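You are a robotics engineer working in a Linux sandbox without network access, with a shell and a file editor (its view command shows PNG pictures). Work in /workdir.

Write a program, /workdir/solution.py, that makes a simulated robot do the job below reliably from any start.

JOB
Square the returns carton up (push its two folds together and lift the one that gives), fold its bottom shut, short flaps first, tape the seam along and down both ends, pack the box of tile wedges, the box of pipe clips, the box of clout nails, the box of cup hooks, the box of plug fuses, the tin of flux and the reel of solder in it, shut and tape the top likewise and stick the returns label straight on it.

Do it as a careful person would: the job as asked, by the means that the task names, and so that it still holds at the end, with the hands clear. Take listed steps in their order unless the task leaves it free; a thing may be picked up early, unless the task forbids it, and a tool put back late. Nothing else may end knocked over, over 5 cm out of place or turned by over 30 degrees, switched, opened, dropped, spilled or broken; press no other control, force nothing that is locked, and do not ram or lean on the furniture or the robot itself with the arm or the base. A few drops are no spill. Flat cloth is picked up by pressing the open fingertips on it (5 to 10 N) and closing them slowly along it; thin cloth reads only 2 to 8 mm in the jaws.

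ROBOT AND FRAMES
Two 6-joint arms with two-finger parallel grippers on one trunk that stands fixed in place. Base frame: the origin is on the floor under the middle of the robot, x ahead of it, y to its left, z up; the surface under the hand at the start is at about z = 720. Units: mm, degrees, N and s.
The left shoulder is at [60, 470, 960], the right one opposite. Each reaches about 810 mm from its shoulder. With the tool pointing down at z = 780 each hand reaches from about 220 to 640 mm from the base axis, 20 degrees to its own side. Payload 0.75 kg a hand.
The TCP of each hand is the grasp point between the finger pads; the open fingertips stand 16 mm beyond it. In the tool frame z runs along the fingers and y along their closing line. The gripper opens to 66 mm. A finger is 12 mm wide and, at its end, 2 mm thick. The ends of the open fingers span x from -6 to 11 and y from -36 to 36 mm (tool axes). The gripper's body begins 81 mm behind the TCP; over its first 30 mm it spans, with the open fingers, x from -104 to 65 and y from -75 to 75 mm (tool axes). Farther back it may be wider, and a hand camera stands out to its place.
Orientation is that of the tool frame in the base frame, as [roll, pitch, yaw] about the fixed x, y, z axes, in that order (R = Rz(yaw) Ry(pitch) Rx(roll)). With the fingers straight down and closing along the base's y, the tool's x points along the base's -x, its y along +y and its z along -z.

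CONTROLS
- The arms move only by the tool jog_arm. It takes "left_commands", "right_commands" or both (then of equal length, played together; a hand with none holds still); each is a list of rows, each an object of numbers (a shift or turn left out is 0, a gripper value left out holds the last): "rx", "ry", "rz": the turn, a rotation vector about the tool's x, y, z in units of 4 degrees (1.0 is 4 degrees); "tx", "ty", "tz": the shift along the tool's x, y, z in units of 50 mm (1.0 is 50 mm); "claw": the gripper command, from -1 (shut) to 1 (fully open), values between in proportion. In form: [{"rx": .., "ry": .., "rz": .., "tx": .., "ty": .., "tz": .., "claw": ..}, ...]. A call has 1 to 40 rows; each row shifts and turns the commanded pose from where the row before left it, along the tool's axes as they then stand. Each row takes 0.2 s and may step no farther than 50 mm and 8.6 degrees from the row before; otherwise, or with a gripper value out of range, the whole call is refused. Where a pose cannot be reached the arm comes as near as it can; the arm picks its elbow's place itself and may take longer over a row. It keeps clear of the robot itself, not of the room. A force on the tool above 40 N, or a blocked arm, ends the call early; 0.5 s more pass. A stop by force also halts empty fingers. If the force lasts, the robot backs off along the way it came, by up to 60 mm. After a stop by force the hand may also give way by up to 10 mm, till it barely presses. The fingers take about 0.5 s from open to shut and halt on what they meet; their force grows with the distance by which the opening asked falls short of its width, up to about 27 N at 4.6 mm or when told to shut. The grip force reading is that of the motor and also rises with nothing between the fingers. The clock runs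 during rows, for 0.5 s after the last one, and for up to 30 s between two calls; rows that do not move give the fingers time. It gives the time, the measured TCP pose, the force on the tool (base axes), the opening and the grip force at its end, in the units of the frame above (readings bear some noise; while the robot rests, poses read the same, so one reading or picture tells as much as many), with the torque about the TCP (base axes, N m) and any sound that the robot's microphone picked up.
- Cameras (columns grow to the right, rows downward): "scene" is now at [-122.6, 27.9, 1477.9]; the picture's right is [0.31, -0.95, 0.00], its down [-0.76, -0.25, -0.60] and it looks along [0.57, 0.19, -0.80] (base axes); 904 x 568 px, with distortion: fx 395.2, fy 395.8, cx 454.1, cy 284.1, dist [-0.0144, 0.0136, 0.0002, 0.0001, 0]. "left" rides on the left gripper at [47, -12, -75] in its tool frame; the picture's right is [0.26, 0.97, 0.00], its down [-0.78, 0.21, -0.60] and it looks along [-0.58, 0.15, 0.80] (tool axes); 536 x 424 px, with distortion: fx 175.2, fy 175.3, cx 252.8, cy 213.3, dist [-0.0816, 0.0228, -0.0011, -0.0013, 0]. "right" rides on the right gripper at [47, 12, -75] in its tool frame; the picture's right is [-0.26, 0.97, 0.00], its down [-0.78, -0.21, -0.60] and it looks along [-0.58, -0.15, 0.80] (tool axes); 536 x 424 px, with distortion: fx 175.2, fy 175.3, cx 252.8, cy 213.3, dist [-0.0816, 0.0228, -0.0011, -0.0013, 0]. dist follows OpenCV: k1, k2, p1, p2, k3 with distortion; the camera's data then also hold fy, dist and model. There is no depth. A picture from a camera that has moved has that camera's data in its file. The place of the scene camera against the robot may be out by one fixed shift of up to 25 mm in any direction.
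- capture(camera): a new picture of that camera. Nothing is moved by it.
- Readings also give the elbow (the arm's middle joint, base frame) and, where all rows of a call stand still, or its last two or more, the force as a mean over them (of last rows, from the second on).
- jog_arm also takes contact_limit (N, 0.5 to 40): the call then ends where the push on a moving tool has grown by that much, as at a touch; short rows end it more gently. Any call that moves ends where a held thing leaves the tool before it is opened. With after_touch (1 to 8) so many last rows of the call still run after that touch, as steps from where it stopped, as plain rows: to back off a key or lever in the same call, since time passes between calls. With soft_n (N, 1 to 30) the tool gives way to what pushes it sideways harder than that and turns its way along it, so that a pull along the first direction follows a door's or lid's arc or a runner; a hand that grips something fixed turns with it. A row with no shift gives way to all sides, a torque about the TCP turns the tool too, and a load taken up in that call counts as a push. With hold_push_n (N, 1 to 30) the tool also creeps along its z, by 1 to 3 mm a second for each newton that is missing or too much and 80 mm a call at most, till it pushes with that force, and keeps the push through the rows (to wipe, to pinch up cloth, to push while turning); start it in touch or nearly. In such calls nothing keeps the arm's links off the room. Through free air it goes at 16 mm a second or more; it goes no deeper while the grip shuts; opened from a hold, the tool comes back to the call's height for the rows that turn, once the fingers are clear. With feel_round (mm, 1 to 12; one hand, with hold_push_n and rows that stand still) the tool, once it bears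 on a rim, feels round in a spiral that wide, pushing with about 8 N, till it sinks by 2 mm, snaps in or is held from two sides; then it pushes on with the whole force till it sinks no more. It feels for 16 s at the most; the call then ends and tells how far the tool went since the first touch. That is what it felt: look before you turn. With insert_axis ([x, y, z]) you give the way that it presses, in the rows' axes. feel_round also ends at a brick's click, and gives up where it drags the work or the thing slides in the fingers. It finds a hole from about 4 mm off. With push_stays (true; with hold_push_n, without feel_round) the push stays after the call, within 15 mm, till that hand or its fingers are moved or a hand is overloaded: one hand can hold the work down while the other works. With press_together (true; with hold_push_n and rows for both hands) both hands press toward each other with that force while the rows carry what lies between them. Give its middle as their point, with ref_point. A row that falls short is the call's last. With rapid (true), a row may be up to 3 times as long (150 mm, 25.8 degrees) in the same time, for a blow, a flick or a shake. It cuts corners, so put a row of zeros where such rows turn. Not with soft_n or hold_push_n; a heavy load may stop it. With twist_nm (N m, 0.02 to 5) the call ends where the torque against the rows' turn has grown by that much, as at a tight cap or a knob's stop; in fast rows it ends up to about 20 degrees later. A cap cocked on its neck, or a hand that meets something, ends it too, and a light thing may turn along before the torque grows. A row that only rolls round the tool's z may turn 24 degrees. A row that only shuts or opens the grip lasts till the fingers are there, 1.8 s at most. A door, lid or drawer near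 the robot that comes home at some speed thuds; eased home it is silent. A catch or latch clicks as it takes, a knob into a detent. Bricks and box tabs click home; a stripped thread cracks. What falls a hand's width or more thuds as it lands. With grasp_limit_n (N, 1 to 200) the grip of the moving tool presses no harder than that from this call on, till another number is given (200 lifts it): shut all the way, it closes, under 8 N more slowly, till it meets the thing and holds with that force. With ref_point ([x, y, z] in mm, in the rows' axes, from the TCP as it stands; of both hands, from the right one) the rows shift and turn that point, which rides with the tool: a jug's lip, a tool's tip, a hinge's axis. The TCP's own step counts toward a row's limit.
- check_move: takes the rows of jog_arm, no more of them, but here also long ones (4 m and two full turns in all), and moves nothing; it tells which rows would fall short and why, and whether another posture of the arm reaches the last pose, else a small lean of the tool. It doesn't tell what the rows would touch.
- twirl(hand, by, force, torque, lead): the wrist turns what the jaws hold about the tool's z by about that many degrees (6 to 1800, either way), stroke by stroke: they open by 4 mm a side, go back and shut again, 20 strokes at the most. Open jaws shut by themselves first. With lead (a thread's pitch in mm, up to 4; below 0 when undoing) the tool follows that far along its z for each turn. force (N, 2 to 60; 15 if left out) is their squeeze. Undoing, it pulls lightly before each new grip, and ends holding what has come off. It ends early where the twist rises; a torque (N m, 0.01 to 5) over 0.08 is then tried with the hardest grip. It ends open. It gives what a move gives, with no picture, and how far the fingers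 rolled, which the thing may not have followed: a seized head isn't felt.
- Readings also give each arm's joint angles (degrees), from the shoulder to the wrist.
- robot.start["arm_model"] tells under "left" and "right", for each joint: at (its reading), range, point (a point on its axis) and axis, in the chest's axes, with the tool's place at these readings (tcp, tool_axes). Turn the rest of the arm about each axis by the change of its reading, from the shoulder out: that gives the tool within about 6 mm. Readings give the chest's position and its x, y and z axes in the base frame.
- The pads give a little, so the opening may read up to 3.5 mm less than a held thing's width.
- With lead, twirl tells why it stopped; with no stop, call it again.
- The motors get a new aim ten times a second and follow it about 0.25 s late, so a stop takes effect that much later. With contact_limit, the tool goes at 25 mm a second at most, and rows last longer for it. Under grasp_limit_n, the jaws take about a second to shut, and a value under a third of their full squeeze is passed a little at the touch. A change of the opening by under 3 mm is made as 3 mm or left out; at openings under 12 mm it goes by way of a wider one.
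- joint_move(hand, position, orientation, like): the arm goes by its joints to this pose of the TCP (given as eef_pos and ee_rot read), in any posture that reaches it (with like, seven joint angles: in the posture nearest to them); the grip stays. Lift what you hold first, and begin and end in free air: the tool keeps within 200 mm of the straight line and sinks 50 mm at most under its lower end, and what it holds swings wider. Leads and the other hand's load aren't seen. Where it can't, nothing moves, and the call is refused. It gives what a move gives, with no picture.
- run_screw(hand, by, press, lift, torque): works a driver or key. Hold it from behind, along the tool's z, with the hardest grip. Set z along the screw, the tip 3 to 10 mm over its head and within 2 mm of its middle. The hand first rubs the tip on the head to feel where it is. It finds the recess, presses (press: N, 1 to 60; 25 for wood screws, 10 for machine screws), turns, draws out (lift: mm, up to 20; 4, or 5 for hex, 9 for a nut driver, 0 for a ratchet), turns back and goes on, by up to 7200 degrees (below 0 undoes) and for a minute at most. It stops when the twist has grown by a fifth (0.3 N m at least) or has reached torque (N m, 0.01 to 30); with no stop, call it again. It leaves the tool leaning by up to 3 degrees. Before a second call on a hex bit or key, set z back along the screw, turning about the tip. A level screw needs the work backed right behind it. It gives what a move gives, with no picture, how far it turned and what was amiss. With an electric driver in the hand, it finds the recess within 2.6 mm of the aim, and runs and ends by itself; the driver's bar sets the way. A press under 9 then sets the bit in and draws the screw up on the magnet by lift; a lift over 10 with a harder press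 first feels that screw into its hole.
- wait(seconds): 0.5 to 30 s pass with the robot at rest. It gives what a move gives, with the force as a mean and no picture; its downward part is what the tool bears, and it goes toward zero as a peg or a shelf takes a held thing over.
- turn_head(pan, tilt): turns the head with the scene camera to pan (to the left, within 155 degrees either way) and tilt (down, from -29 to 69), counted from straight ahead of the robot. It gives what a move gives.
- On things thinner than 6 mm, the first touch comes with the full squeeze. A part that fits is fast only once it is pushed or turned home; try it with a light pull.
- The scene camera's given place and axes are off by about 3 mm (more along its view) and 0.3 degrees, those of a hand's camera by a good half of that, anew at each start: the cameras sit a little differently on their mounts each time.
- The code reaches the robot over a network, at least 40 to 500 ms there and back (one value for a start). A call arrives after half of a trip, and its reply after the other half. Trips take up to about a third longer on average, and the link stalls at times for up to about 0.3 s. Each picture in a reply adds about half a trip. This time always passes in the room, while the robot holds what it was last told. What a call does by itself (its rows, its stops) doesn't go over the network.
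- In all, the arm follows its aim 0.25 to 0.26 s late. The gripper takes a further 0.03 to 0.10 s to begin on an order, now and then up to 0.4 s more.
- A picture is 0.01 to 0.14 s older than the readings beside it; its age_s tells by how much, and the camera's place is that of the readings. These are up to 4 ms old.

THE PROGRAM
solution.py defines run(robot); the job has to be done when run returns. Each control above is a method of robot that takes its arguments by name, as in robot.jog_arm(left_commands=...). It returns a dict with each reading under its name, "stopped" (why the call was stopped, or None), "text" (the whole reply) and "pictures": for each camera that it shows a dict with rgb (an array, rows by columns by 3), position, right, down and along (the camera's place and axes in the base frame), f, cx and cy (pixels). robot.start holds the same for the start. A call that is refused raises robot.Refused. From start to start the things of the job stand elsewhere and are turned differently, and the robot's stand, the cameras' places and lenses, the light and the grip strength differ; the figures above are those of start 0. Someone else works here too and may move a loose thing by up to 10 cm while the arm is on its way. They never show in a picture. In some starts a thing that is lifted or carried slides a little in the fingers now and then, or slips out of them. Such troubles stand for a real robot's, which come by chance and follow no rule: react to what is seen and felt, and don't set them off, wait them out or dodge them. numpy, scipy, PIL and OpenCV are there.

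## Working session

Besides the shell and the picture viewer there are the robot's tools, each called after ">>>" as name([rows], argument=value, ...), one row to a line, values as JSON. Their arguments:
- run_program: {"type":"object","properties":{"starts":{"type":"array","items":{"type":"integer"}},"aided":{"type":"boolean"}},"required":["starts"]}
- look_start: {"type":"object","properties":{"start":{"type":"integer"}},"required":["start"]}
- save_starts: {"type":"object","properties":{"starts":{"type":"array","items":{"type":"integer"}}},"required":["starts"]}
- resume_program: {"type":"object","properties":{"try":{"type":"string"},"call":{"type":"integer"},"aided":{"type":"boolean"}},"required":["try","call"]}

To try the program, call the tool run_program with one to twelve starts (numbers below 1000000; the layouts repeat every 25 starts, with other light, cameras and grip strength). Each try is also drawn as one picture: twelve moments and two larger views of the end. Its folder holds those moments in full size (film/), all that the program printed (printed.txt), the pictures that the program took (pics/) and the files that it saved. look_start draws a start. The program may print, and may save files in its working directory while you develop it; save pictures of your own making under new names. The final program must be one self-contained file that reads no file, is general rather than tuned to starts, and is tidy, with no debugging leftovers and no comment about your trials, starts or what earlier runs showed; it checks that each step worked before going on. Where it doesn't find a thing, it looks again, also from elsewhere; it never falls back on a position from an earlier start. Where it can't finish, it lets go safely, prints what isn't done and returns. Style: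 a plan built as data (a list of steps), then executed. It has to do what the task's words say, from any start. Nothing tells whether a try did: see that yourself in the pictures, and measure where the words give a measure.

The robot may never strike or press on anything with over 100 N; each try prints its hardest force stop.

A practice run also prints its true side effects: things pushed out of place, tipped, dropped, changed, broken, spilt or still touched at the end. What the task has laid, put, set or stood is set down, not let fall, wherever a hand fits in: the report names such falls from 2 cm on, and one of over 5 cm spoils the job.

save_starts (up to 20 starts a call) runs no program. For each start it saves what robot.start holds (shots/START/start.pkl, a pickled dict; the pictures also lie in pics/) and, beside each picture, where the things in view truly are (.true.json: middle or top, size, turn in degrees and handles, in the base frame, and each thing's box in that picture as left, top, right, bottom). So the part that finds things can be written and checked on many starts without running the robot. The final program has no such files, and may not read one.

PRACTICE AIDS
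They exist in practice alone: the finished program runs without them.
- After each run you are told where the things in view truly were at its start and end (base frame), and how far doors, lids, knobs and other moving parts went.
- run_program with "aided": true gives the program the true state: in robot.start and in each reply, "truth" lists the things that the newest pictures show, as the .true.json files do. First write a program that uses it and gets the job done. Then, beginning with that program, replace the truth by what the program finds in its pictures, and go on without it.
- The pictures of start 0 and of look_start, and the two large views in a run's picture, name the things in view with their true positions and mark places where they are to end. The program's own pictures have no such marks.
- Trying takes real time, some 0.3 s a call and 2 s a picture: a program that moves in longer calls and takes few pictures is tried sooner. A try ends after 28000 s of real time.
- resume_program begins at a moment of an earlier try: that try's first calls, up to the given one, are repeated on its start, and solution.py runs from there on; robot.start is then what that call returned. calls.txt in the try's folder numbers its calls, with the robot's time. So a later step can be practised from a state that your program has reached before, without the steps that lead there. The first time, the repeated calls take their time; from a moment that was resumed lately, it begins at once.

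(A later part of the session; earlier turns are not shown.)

```bash
cd /workdir; wc -l src/*.py
```

```text
   207 src/a_geom.py
   235 src/b_motion.py
   175 src/c_sight.py
   261 src/d_space.py
    90 src/dev.py
    58 src/e_carton.py
    83 src/f_looks.py
   180 src/g_eyes.py
   245 src/h_bench.py
   287 src/i_wares.py
   223 src/j_tube.py
   177 src/k_flaps.py
   160 src/l_tape.py
    86 src/m_label.py
    77 src/z_plan.py
  2544 total
```

```bash
cd /workdir; cat src/k_flaps.py
```

```text
# ---------------------------------------------------------------- folding flaps

# A crease springs back by two fifths, so a short flap is bent this far to stay out of the long flaps' way.
TUCKED, SPRUNG = 140, 53


def flap_stations(carton, flap, way, blocks, along=0, later=()):
    """Shut fingers on a flap, for each fold, reach from the crease, gap and force of a way. They end clear of later blocks.

    Fingers that push an upright flap overhang it and bear on its edge. That presses the light carton down."""
    hinge = carton.hinge(flap)
    leans, tilts, rolls = family(range(-20, 61, 10), range(-60, 61, 10), range(0, 360, 90)).T
    R = hinge.R @ np.array([rot_x(tilt) @ rot_y(lean) @ DOWN @ rot_z(roll) for lean, tilt, roll in zip(leans, tilts, rolls)])
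    stations, centring = [], 50 * np.sin(np.radians(tilts))[:, None] * hinge.R[:, 1]
    for fold, reach, gap, force in way:
        axes, board = carton.flap(flap, fold), [carton.flap_block(flap, fold)]
        avoid = [*carton.blocks(but=[flap]), *blocks, *(board if gap > 20 else ()), *(later if fold == way[-1][0] else ())]
        barred = leans > -10 if force and fold < 40 else (leans < 30) & (way[-1][0] == 0)
        stations.append(Station(tips_at(axes @ (4 + gap, along, reach) + centring, R), SHUT, -force * axes.R[:, 0], avoid, board,
                                np.where(barred, np.inf, np.abs(tilts) / 100 + (rolls == 180))))
    return stations


def folding(flap, last):
    """The way of fingers that fold a flap; on a long one they end pressing the carton down."""
    reach, forces = (55, (3, 8, 9, 18)) if flap in LONG else (45, (2, 7, 7, 5.5 if last == TUCKED else 3.5))
    folds = [0, *range(15, 90, 15), *np.linspace(90, last, 4 if flap in SHORT else 1)]
    return [(0, reach, 55, 0), (0, reach, 35, 0)] + [(fold, reach, 12 * (fold == 0), np.interp(fold, (0, 15, 80, last), forces))
                                                     for fold in folds]


def check_folded(bench, side, flap, fold):
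    """Feels whether a hand has got its flap as far as it should."""
    out, _, up = bench.carton.hinge(flap).local(bench.arms[side].pose @ (TIP * Z))
    if not -16 < math.degrees(math.atan2(4 - out, up)) % 360 - fold < (12 if flap in LONG else 25):
        raise Trouble('a flap does not go down')


def check_unmoved(bench):
    """Fingers that went their way have folded the flaps, unless the carton has gone with them."""
    before = bench.carton.pose
    bench.follow_carton(bench.look())
    if norm(bench.carton.pose.p - before.p) > 30:
        raise Trouble('the carton has slid away from the fingers')


def fold_short_flaps(bench, last, along=0, later=()):
    """Tucks the near flap in and folds the far one, and holds them till their creases have set. Returns the hands' paths.

    Hands that sink between the long flaps sway a little, to slip off an edge that they may have met."""
    carton = bench.carton
    paths = with_room(bench, lambda blocks: bench.plan_both(
        flap_stations(carton, NEAR, folding(NEAR, TUCKED), blocks),
        flap_stations(carton, FAR, folding(FAR, last), blocks, along, later), turn=15))
    bench.reach_for(*paths)
    bench.tread(paths, 1, -2, 6)
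    bench.follow(6, **{path.side: [moved(path.side, path.knots[-3:-2], sway * carton.pose.R[:, 1])[0] for sway in (11, -11, 0)]
                       for path in paths[:1 + (last == TUCKED)]})
    bench.tread(paths, -2, None, 6)
    check_folded(bench, 'left', NEAR, TUCKED)
    check_folded(bench, 'right', FAR, last)
    bench.call('wait', seconds=26)
    return paths


def sweep(carton, flap):
    return [carton.flap_block(flap, fold) for fold in range(15, 91, 15)]


def fold_long_flaps(bench, way_out):
    """The left hand folds its flap and holds the carton by it. The right one then takes a way out and folds the other."""
    carton, paths = bench.carton, []
    for side, flap, later in (('left', LEFT, sweep(carton, RIGHT)), ('right', RIGHT, ())):
        if side == 'right':
            bench.follow(10, right=way_out)
        paths.append(bench.plan(side, flap_stations(carton, flap, folding(flap, 90), bench.things(), 0, later), turn=15))
        bench.reach_for(paths[-1])
        bench.tread(paths[-1:], 1, None, 6)
        check_folded(bench, side, flap, 90)
        carton.folds[flap] = SPRUNG
    bench.call('wait', seconds=25)
    bench.retreat(*paths)
    check_unmoved(bench)


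def fold_bottom(bench):
    """The empty carton needs a finger behind it while the first long flap is pushed."""
    carton = bench.carton
    bench.review()
    if carton.folds[NEAR] == 0:
        bench.retreat(*fold_short_flaps(bench, TUCKED))
        carton.folds.update(dict.fromkeys(SHORT, 90))
        check_unmoved(bench)
    backing = bench.plan('right', flap_stations(carton, RIGHT, [(0, 30, gap, 0) for gap in (45, 22, -1)], bench.things()))
    bench.reach_for(backing)
    bench.tread([backing], 1, None, 6)
    fold_long_flaps(bench, backing.knots[::-1])


def fold_top(bench):
    """Over the wares only the near short flap can be tucked in; the far one is held till a long flap covers it."""
    carton = bench.carton
    bench.review()
    near, far = fold_short_flaps(bench, 97, -35, sweep(carton, LEFT))
    bench.retreat(near)
    carton.folds.update(dict.fromkeys(SHORT, 90))
    fold_long_flaps(bench, [moved('right', slack(far.knots[-1:]), carton.pose.R @ shift)[0]
                            for shift in ((0, 0, 0), (0, 0, 25), (-10, 15, 45))])


def check_flaps(bench):
    if min(bench.sight_carton(bench.look(), shaped=True).shape) < 20:
        raise Trouble('a long flap has not kept its fold')


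# ---------------------------------------------------------------- moving the carton between both hands

def squeezing_paths(bench, blocks, height, start, way, force):
    """Open fingertips press on both long walls and take the axes between them from a start along a way."""
    hull = bench.carton.hull()
    moments = [(start, 35, 0), (start, 10, 0), *((axes, 0, force) for axes in (start, *way)), (way[-1], 10, 0), (way[-1], 35, 0)]
    slopes, rolls = family(range(-50, 51, 10), (0, 180)).T

    def stations(s):
        R = np.array([rot_x(s * slope) @ frame(-s * Y, y=X) @ rot_z(roll) for slope, roll in zip(slopes, rolls)])
        return [Station(axes @ tips_at((0, s * (HALF_WIDTH + 2 + gap), 0), R), OPEN, -s * push * axes.R[:, 1], blocks + [TOP],
                        [Block(axes.ahead(hull.half[2] - height), hull.half)], np.abs(slopes) / 60)
                for axes, gap, push in moments]

    return bench.plan_both(stations(-1), stations(1), turn=26 if len(way) > 4 else None)


def turn_over(bench):
    carton, site, height = bench.carton, work_sites(bench)[1], 105

    def paths_for(blocks):
        start, end = carton.pose.shifted(height * Z), site.shifted((carton.top - height) * Z)
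        plans = []
        for sense in (1, -1):
            way = [start.shifted(up * Z) for up in (40, 80)]
            way += [carton.pose.toward(site, angle / 180) @ Pose(215 * Z, rot_y(sense * angle)) for angle in range(0, 181, 15)]
            way += [end @ Pose(up * Z, rot_y(180)) for up in (90, 50, 15, -2)]
            with suppress(OutOfReach):
                plans.append(squeezing_paths(bench, blocks, height, start, way, 12))
        if not plans:
            raise OutOfReach('the hands cannot turn the carton over')
        return min(plans, key=lambda paths: sum(path.cost for path in paths))

    bench.review()
    make_room(bench, ground(Carton(site, UPRIGHT).body(), 15))
    paths = with_room(bench, paths_for)
    bench.reach_for(*paths)
    bench.tread(paths, 1, None, 10, 4)
    bench.carton = Carton(site, UPRIGHT)
    bench.reserved = joined(ground(bench.carton.body(), 35), *(ground(box, 45) for box in bench.gun.blocks()))


def slide(bench, site):
    bench.review()
    start, end = bench.carton.pose.shifted(75 * Z), site.shifted(75 * Z)
    paths = squeezing_paths(bench, bench.things(), 75, start, [start.toward(end, 0.5), end], 14)
    bench.reach_for(*paths)
    bench.tread(paths, 1, None, 8, 4)
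    bench.carton.pose = site


def slide_on(bench):
    slide(bench, work_sites(bench)[2])


def check_site(bench, number):
    bench.review()
    site, pose = work_sites(bench)[number], bench.carton.pose
    if norm(site.p - pose.p) > 45 or site.angle_to(pose) > 14:
        raise Trouble('the carton does not stand where it should')
```

```bash
cd /workdir; cat src/d_space.py src/e_carton.py
```

```text
# ---------------------------------------------------------------- keeping clear

Block = namedtuple('Block', 'pose half')


def block(pose, low, high):
    """The box between two corners that are given in a pose's axes."""
    low, high = vec(*low), vec(*high)
    return Block(Pose(pose @ ((low + high) / 2), pose.R), np.abs(high - low) / 2)


def balls_on(low, high, radius=5, gap=13):
    """Balls (x, y, z, radius) that line the faces of a box."""
    ticks = [np.linspace(a + radius, b - radius, max(2, math.ceil((b - a - 2 * radius) / gap) + 1))
             for a, b in zip(low, high)]
    return np.array([[*p, radius] for p in itertools.product(*ticks) if any(c in (t[0], t[-1]) for c, t in zip(p, ticks))])


def finger_balls():
    balls = []
    for z in (14.5, 10, 4, -3, -11, -20, -30, -42, -55, -68):
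        back = min(TIP - z, 61)
        inner, outer, wide = 0.087 * back, 2 + 0.41 * back, np.interp(back, (0, 61), (8.5, 30))
        radius = min((outer - inner) / 2, 6)
        across = np.linspace(radius - wide, wide - radius, math.ceil(2 * (wide - radius) / (4 + radius)) + 1)
        balls += [[x + 2.5, y, z, radius] for x in across for y in {round(inner + radius, 1), round(outer - radius, 1)}]
    return np.array(balls)


FINGER = finger_balls()
PALM = np.vstack([balls_on((-30, -75, -104), (25, 75, -79), 7, 16), balls_on((-104, -25, -140), (-30, 25, -92), 8, 18),
                  balls_on((30, -28, -98), (65, 28, -72), 7, 16), [[0, 0, z, 36] for z in (-130, -160, -200)]])
TOP, SLAB = block(WORLD, (100, -1000, 0), (1200, 1000, TABLE)), block(WORLD, (-300, -700, 770), (175, 700, 830))
FURNITURE = [TOP, SLAB]


LIMB_RADII = vec(36, 36, 36, 36, 36, 38, 45, 52, 40, 30, 30, 30)
Balls = namedtuple('Balls', 'centres radii')


def arm_balls(side, tool, q, opening, load):
    """Balls that cover an arm, or a stack of them: first the fingers and what they hold, then the hand and links."""
    finger = FINGER + (0, opening / 2, 0, 0)
    hand = np.vstack([finger, finger * (1, -1, 1, 1), load.balls, PALM])
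    yaw, lean = np.radians(-SIGN[side] * q[..., 0]), np.radians(q[..., 1] + UPPER_BEND)
    upper = UPPER * np.array([np.cos(yaw) * np.sin(lean), np.sin(yaw) * np.sin(lean), np.cos(lean)]).T[..., None, :]
    elbow, wrist, f = SHOULDER[side] + upper, tool.ahead(-HAND).p[..., None, :], np.linspace(0, 1, 8)[:, None]
    centres = [tool.p[..., None, :] + hand[:, :3] @ tool.R.swapaxes(-1, -2), wrist + f * (elbow - wrist),
               elbow - f[1:5] * upper]
    return Balls(np.concatenate(centres, -2).astype(np.float32), np.append(hand[:, 3], LIMB_RADII).astype(np.float32))


def gap_to_blocks(balls, blocks):
    gap = np.full(balls.centres.shape[:-2], 100.0)
    points = balls.centres.reshape(-1, 3)
    low, high = points.min(0) - 80, points.max(0) + 80
    for pose, half in blocks:
        extent = np.abs(pose.R) @ half
        if np.all(pose.p + extent > low) and np.all(pose.p - extent < high):
            beyond = np.abs(np.float32(pose.R.T) @ points.T - np.float32(pose.p @ pose.R)[:, None]) - np.float32(half)[:, None]
            apart = np.sqrt((np.maximum(beyond, 0) ** 2).sum(0)) + np.minimum(beyond.max(0), 0)
            gap = np.minimum(gap, (apart.reshape(balls.centres.shape[:-1]) - balls.radii).min(-1))
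    return gap


def joined(*rooms):
    return Balls(*map(np.concatenate, zip(*rooms)))


def coarse(balls):
    """An arm's balls with only every third one of the hand."""
    some = np.r_[0:len(balls.radii) - 15:3, -15:0]
    return Balls(balls.centres[..., some, :], balls.radii[some])


def gap_between(balls, others):
    centres, radii = coarse(balls)
    apart = (distance.cdist(centres.reshape(-1, 3), others.centres) - others.radii).min(1)
    return (apart.reshape(centres.shape[:-1]) - radii).min(-1)


def other(side):
    return SIDES[1 - SIDES.index(side)]


def route(side, start, goal, room):
    """Joint angles to pass on a way from start to goal. room(q) tells the arm's clearance."""
    ends = min(room(start), 25) - 1, min(room(goal), 25) - 1

    def length(a, b):
        return norm((a - b) * (6, 5, 4, 2, 2, 1))

    def clear(a, b):
        fractions = np.linspace(0, 1, 2 + int(length(a, b) / 14))
        path = (a + f * (b - a) for f in sorted(fractions, key=lambda v: (v * 7.3) % 1))
        return all(room(q) >= min(25, ends[0] + length(q, start) / 8, ends[1] + length(q, goal) / 8) for q in path)

    if clear(start, goal):
        return [goal]
    random = np.random.default_rng(0)
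    f = random.uniform(-0.1, 1.1, (900, 1)) + random.normal(0, 0.2, (900, 6))
    vias = start + f * (goal - start) + random.normal((0, -12, -8, 0, 0, 0), (20, 18, 18, 15, 25, 10), (900, 6))
    vias = sorted((q for q in vias if margin(q) > 6 and q[2] > 25), key=lambda q: length(start, q) + length(q, goal))
    out, back = [], []
    for via in vias:
        if room(via) < 30 or links(side, via).tool.p[0] < 120:
            continue
        reached, leads_on = clear(start, via), clear(via, goal)
        if reached and leads_on:
            return [via, goal]
        for pair in [(via, b) for b in back[:6]] * reached + [(a, via) for a in out[:6]] * leads_on:
            if clear(*pair):
                return [*pair, goal]
        out += [via] * reached
        back += [via] * leads_on
    raise OutOfReach(f'the {side} hand finds no free way')


def strain(q):
    """How near joint angles come to their limits, to a straight elbow and to a straight wrist."""
    spare, elbow = margin(q), np.nan_to_num(q[..., 2]) - UPPER_BEND
    cost = np.maximum(0, 1 - spare / 12) + 2 * np.maximum(0, 1 - elbow / 40) ** 2
    cost += 0.5 * np.maximum(0, 1 - np.abs(np.nan_to_num(q[..., 4])) / 15)
    return np.where((spare < 2.5) | (elbow < 14), np.inf, cost)


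Station = namedtuple('Station', 'poses opening push avoid touch cost', defaults=(NO_PUSH, (), (), 0.0))
Path = namedtuple('Path', 'side knots picks cost room')


def picked(stations, picks):
    return [s._replace(poses=Pose(s.poses.p[picks], s.poses.R[picks]), cost=0.0) for s in stations]


class Pilot(Rig):
    """The robot, with a sense of the room that its arms need."""

    def balls(self, side, q=None, opening=None, load=None):
        arm = self.arms[side]
        q = arm.aim if q is None else q
        return arm_balls(side, arm.true_pose(q), q, arm.opening if opening is None else opening, load or arm.load)

    def swept(self, side, knots=(Knot(None),), load=None):
        """The room that an arm takes as it stands, or at all of some knots."""
        return joined(*(coarse(self.balls(side, knot.q, knot.opening, load)) for knot in knots))

    def room_at(self, side, station, picks, q, load, partner):
        balls = arm_balls(side, Pose(station.poses.p[picks], station.poses.R[picks]), q, station.opening, load)
        body = Balls(balls.centres[:, -len(PALM) - len(LIMB_RADII):], balls.radii[-len(PALM) - len(LIMB_RADII):])
        gaps = [gap_to_blocks(balls, [*station.avoid, SLAB]), gap_to_blocks(body, [*station.touch, TOP])]
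        return np.min(gaps if partner is None else [*gaps, gap_between(balls, partner) - 15], 0)

    def costs(self, side, stations, want, turn, stay, load, partners):
        """Dynamic programming over the stations' poses and both wrist postures."""
        arm, total, before, trail = self.arms[side], None, None, []
        for station, partner in zip(stations, partners):
            count = len(station.poses.p)
            q, axes = arm.options(station.poses).reshape(-1, 6), np.tile(station.poses.R.reshape(-1, 9), (2, 1))
            own = (strain(q).reshape(2, -1) + station.cost).ravel()
            live = np.flatnonzero(own < np.inf)
            if total is None:
                apart = np.abs(q[live] - arm.aim)
                reach, came = 0.02 * apart.sum(1) + np.where(stay & (apart.max(1) > 40), np.inf, 0), live
            else:
                was, was_q, was_axes = before
                barred = distance.cdist(q[live], was_q, 'chebyshev') > 40
                if turn is None:
                    barred |= live[:, None] % count != was % count
                else:
                    barred |= axes[live] @ was_axes.T < 1 + 2 * cos_sin(turn)[0]
                step = np.where(barred, np.inf, total + 0.04 * distance.cdist(q[live], was_q))
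                reach, came = step.min(1), step.argmin(1)
            keep = reach < np.inf
            if not keep.any():
                raise OutOfReach(f'the {side} hand cannot reach {station.poses.p[0].round()}')
            live, reach, came = live[keep], reach[keep], came[keep]
            picks, back = np.unique(live % count, return_inverse=True)
            room = self.room_at(side, station, picks, q[picks], load, partner)[back]
            keep = room > 0
            if not keep.any():
                raise OutOfReach(f'the {side} hand finds no room at {station.poses.p[0].round()}')
            live, room = live[keep], room[keep]
            total = reach[keep] + own[live] + 4 * np.maximum(0, 1 - room / want) ** 2
            before = live, q[live], axes[live]
            trail.append((live % count, q[live], came[keep], room))
        return total, trail

    def plan(self, side, stations, want=12, turn=None, stay=False, load=None, beside=None):
        """The best path that takes one pose from each station.

        The whole arm keeps clear of a station's blocks to avoid, and all but the fingers and their load of those to
        touch, if it can by want mm. From station to station the tool turns by turn degrees at most; without turn it
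        takes the same pick at all of them. With stay the path begins near the present joint angles. The other arm
        takes the room that beside lists, station by station (None for none), or else stands as it does."""
        partners = beside or [self.swept(other(side))]
        partners = partners + partners[-1:] * len(stations)
        total, trail = self.costs(side, stations, want, turn, stay, load or self.arms[side].load, partners)
        at, knots, picks, room = total.argmin(), [], [], math.inf
        for station, (pick, q, came, gap) in zip(stations[::-1], trail[::-1]):
            knots.insert(0, Knot(q[at], station.opening, station.push))
            picks.insert(0, pick[at])
            room, at = min(room, gap[at]), came[at]
        return Path(side, knots, picks, total.min() / len(stations), room)

    def rate(self, side, stations, want=12, beside=None):
        """For each pick, the cost of the path that takes it at all stations; infinite where there is none."""
        rates = np.full(len(stations[0].poses.p), np.inf)
        try:
            total, trail = self.costs(side, stations, want, None, False, NO_LOAD, [beside] * len(stations))
        except OutOfReach:
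            return rates
        np.minimum.at(rates, trail[-1][0], total / len(stations))
        return rates

    def plan_both(self, left, right, **how):
        """Paths that both hands pass side by side, station by station."""
        stations = {'left': left, 'right': right}
        for side in SIDES:
            first = self.plan(side, stations[side], beside=[None], **how)
            taken = [self.swept(side, [knot]) for knot in first.knots]
            try:
                second = self.plan(other(side), stations[other(side)], beside=taken, **how)
            except OutOfReach:
                if side == SIDES[-1]:
                    raise
                continue
            return sorted((first, second), key=lambda path: path.side)

    def travel(self, side, goal, blocks):
        """Takes an arm through free air to the given joint angles."""
        arm, partner = self.arms[side], self.swept(other(side))
        if np.abs(goal - arm.aim).max() < 0.1:
            return

        def room(q):
            balls = self.balls(side, q)
            if arm.load.up is not None and (arm.true_pose(q).R @ arm.load.up)[2] < -0.25:
                return -1
            return min(gap_to_blocks(balls, [*blocks, *FURNITURE]), gap_between(balls, partner) - 15)

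        step, turn = (25, 4) if arm.load.weight else (40, 7)
        self.follow(step, turn, **{side: [Knot(q) for q in route(side, arm.aim, goal, room)]})
        arm.trail = [goal]
        arm.learn()

    def approach(self, path, blocks):
        """Brings a hand to the beginning of its path."""
        side, (q, opening, _) = path.side, path.knots[0]
        self.travel(side, q, blocks)
        if opening != self.arms[side].opening:
            self.grip(**{side: opening})

    def tread(self, paths, first, end, step, turn=6):
        """Takes hands along a part of their paths, side by side."""
        self.follow(step, turn, **{path.side: path.knots[first:end] for path in paths})

    def retreat(self, *paths):
        """Takes hands back along their paths without pushing."""
        self.follow(14, **{path.side: slack(path.knots[::-1]) for path in paths})


# ---------------------------------------------------------------- the carton

HALF_LENGTH, HALF_WIDTH, BOARD, FLAP = 122.0, 87.0, 4.0, 86.0
BOTTOM_UP, UPRIGHT = 189.0, 105.0
NEAR, FAR, LEFT, RIGHT = 0, 180, -90, 90
SHORT, LONG = (NEAR, FAR), (LEFT, RIGHT)
HALF_TUBE = 137.0


class Tube:
    """The carton lying open-ended on a long wall. Its pose lies under that wall's middle, with x away from the robot.

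    The short walls rise by an angle from the right: 0 is flat and 90 square."""

    def __init__(self, pose, angle):
        self.pose, self.angle = pose, angle

    def hull(self):
        c, s = cos_sin(self.angle)
        return block(self.pose, (-HALF_TUBE, -122 - 170 * max(c, 0), 0), (HALF_TUBE, 122 - 170 * min(c, 0), 10 + 168 * s))


class Carton:
    """The standing carton. Its pose lies on the table under its middle, with x along the seam and toward the robot.

    An upper flap is named by the heading of its wall in those axes. Its fold is 0 upright and 90 shut."""

    def __init__(self, pose, top):
        self.pose, self.top = pose, top
        self.folds = dict.fromkeys(SHORT + LONG, 0.0)

    def hinge(self, flap):
        """Axes in the middle of a flap's crease: x outward, z up."""
        out, height = (HALF_LENGTH, self.top - 6) if flap in SHORT else (HALF_WIDTH, self.top - 2)
        return self.pose @ Pose(rot_z(flap) @ vec(out, 0, height), rot_z(flap))

    def flap(self, flap, fold):
        """Axes of a folded flap: x out of its outer face, z from the crease to its edge."""
        return self.hinge(flap) @ turned(rot_y(-fold))

    def flap_block(self, flap, fold=None):
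        half = HALF_WIDTH - 4 if flap in SHORT else HALF_LENGTH - 1
        return block(self.flap(flap, self.folds[flap] if fold is None else fold), (-2, -half, 0), (2, half, FLAP))

    def walls(self):
        return [block(self.hinge(flap), (-2, -half, -self.top), (2, half, 0))
                for flaps, half in ((SHORT, HALF_WIDTH), (LONG, HALF_LENGTH)) for flap in flaps]

    def blocks(self, but=()):
        return self.walls() + [self.flap_block(flap) for flap in self.folds if flap not in but]

    def body(self, above=0):
        return block(self.pose, (-HALF_LENGTH - 2, -HALF_WIDTH - 2, 0), (HALF_LENGTH + 2, HALF_WIDTH + 2, self.top + above))

    def hull(self):
        return self.body(max(FLAP * max(cos_sin(fold)[0], 0) for fold in self.folds.values()))
```

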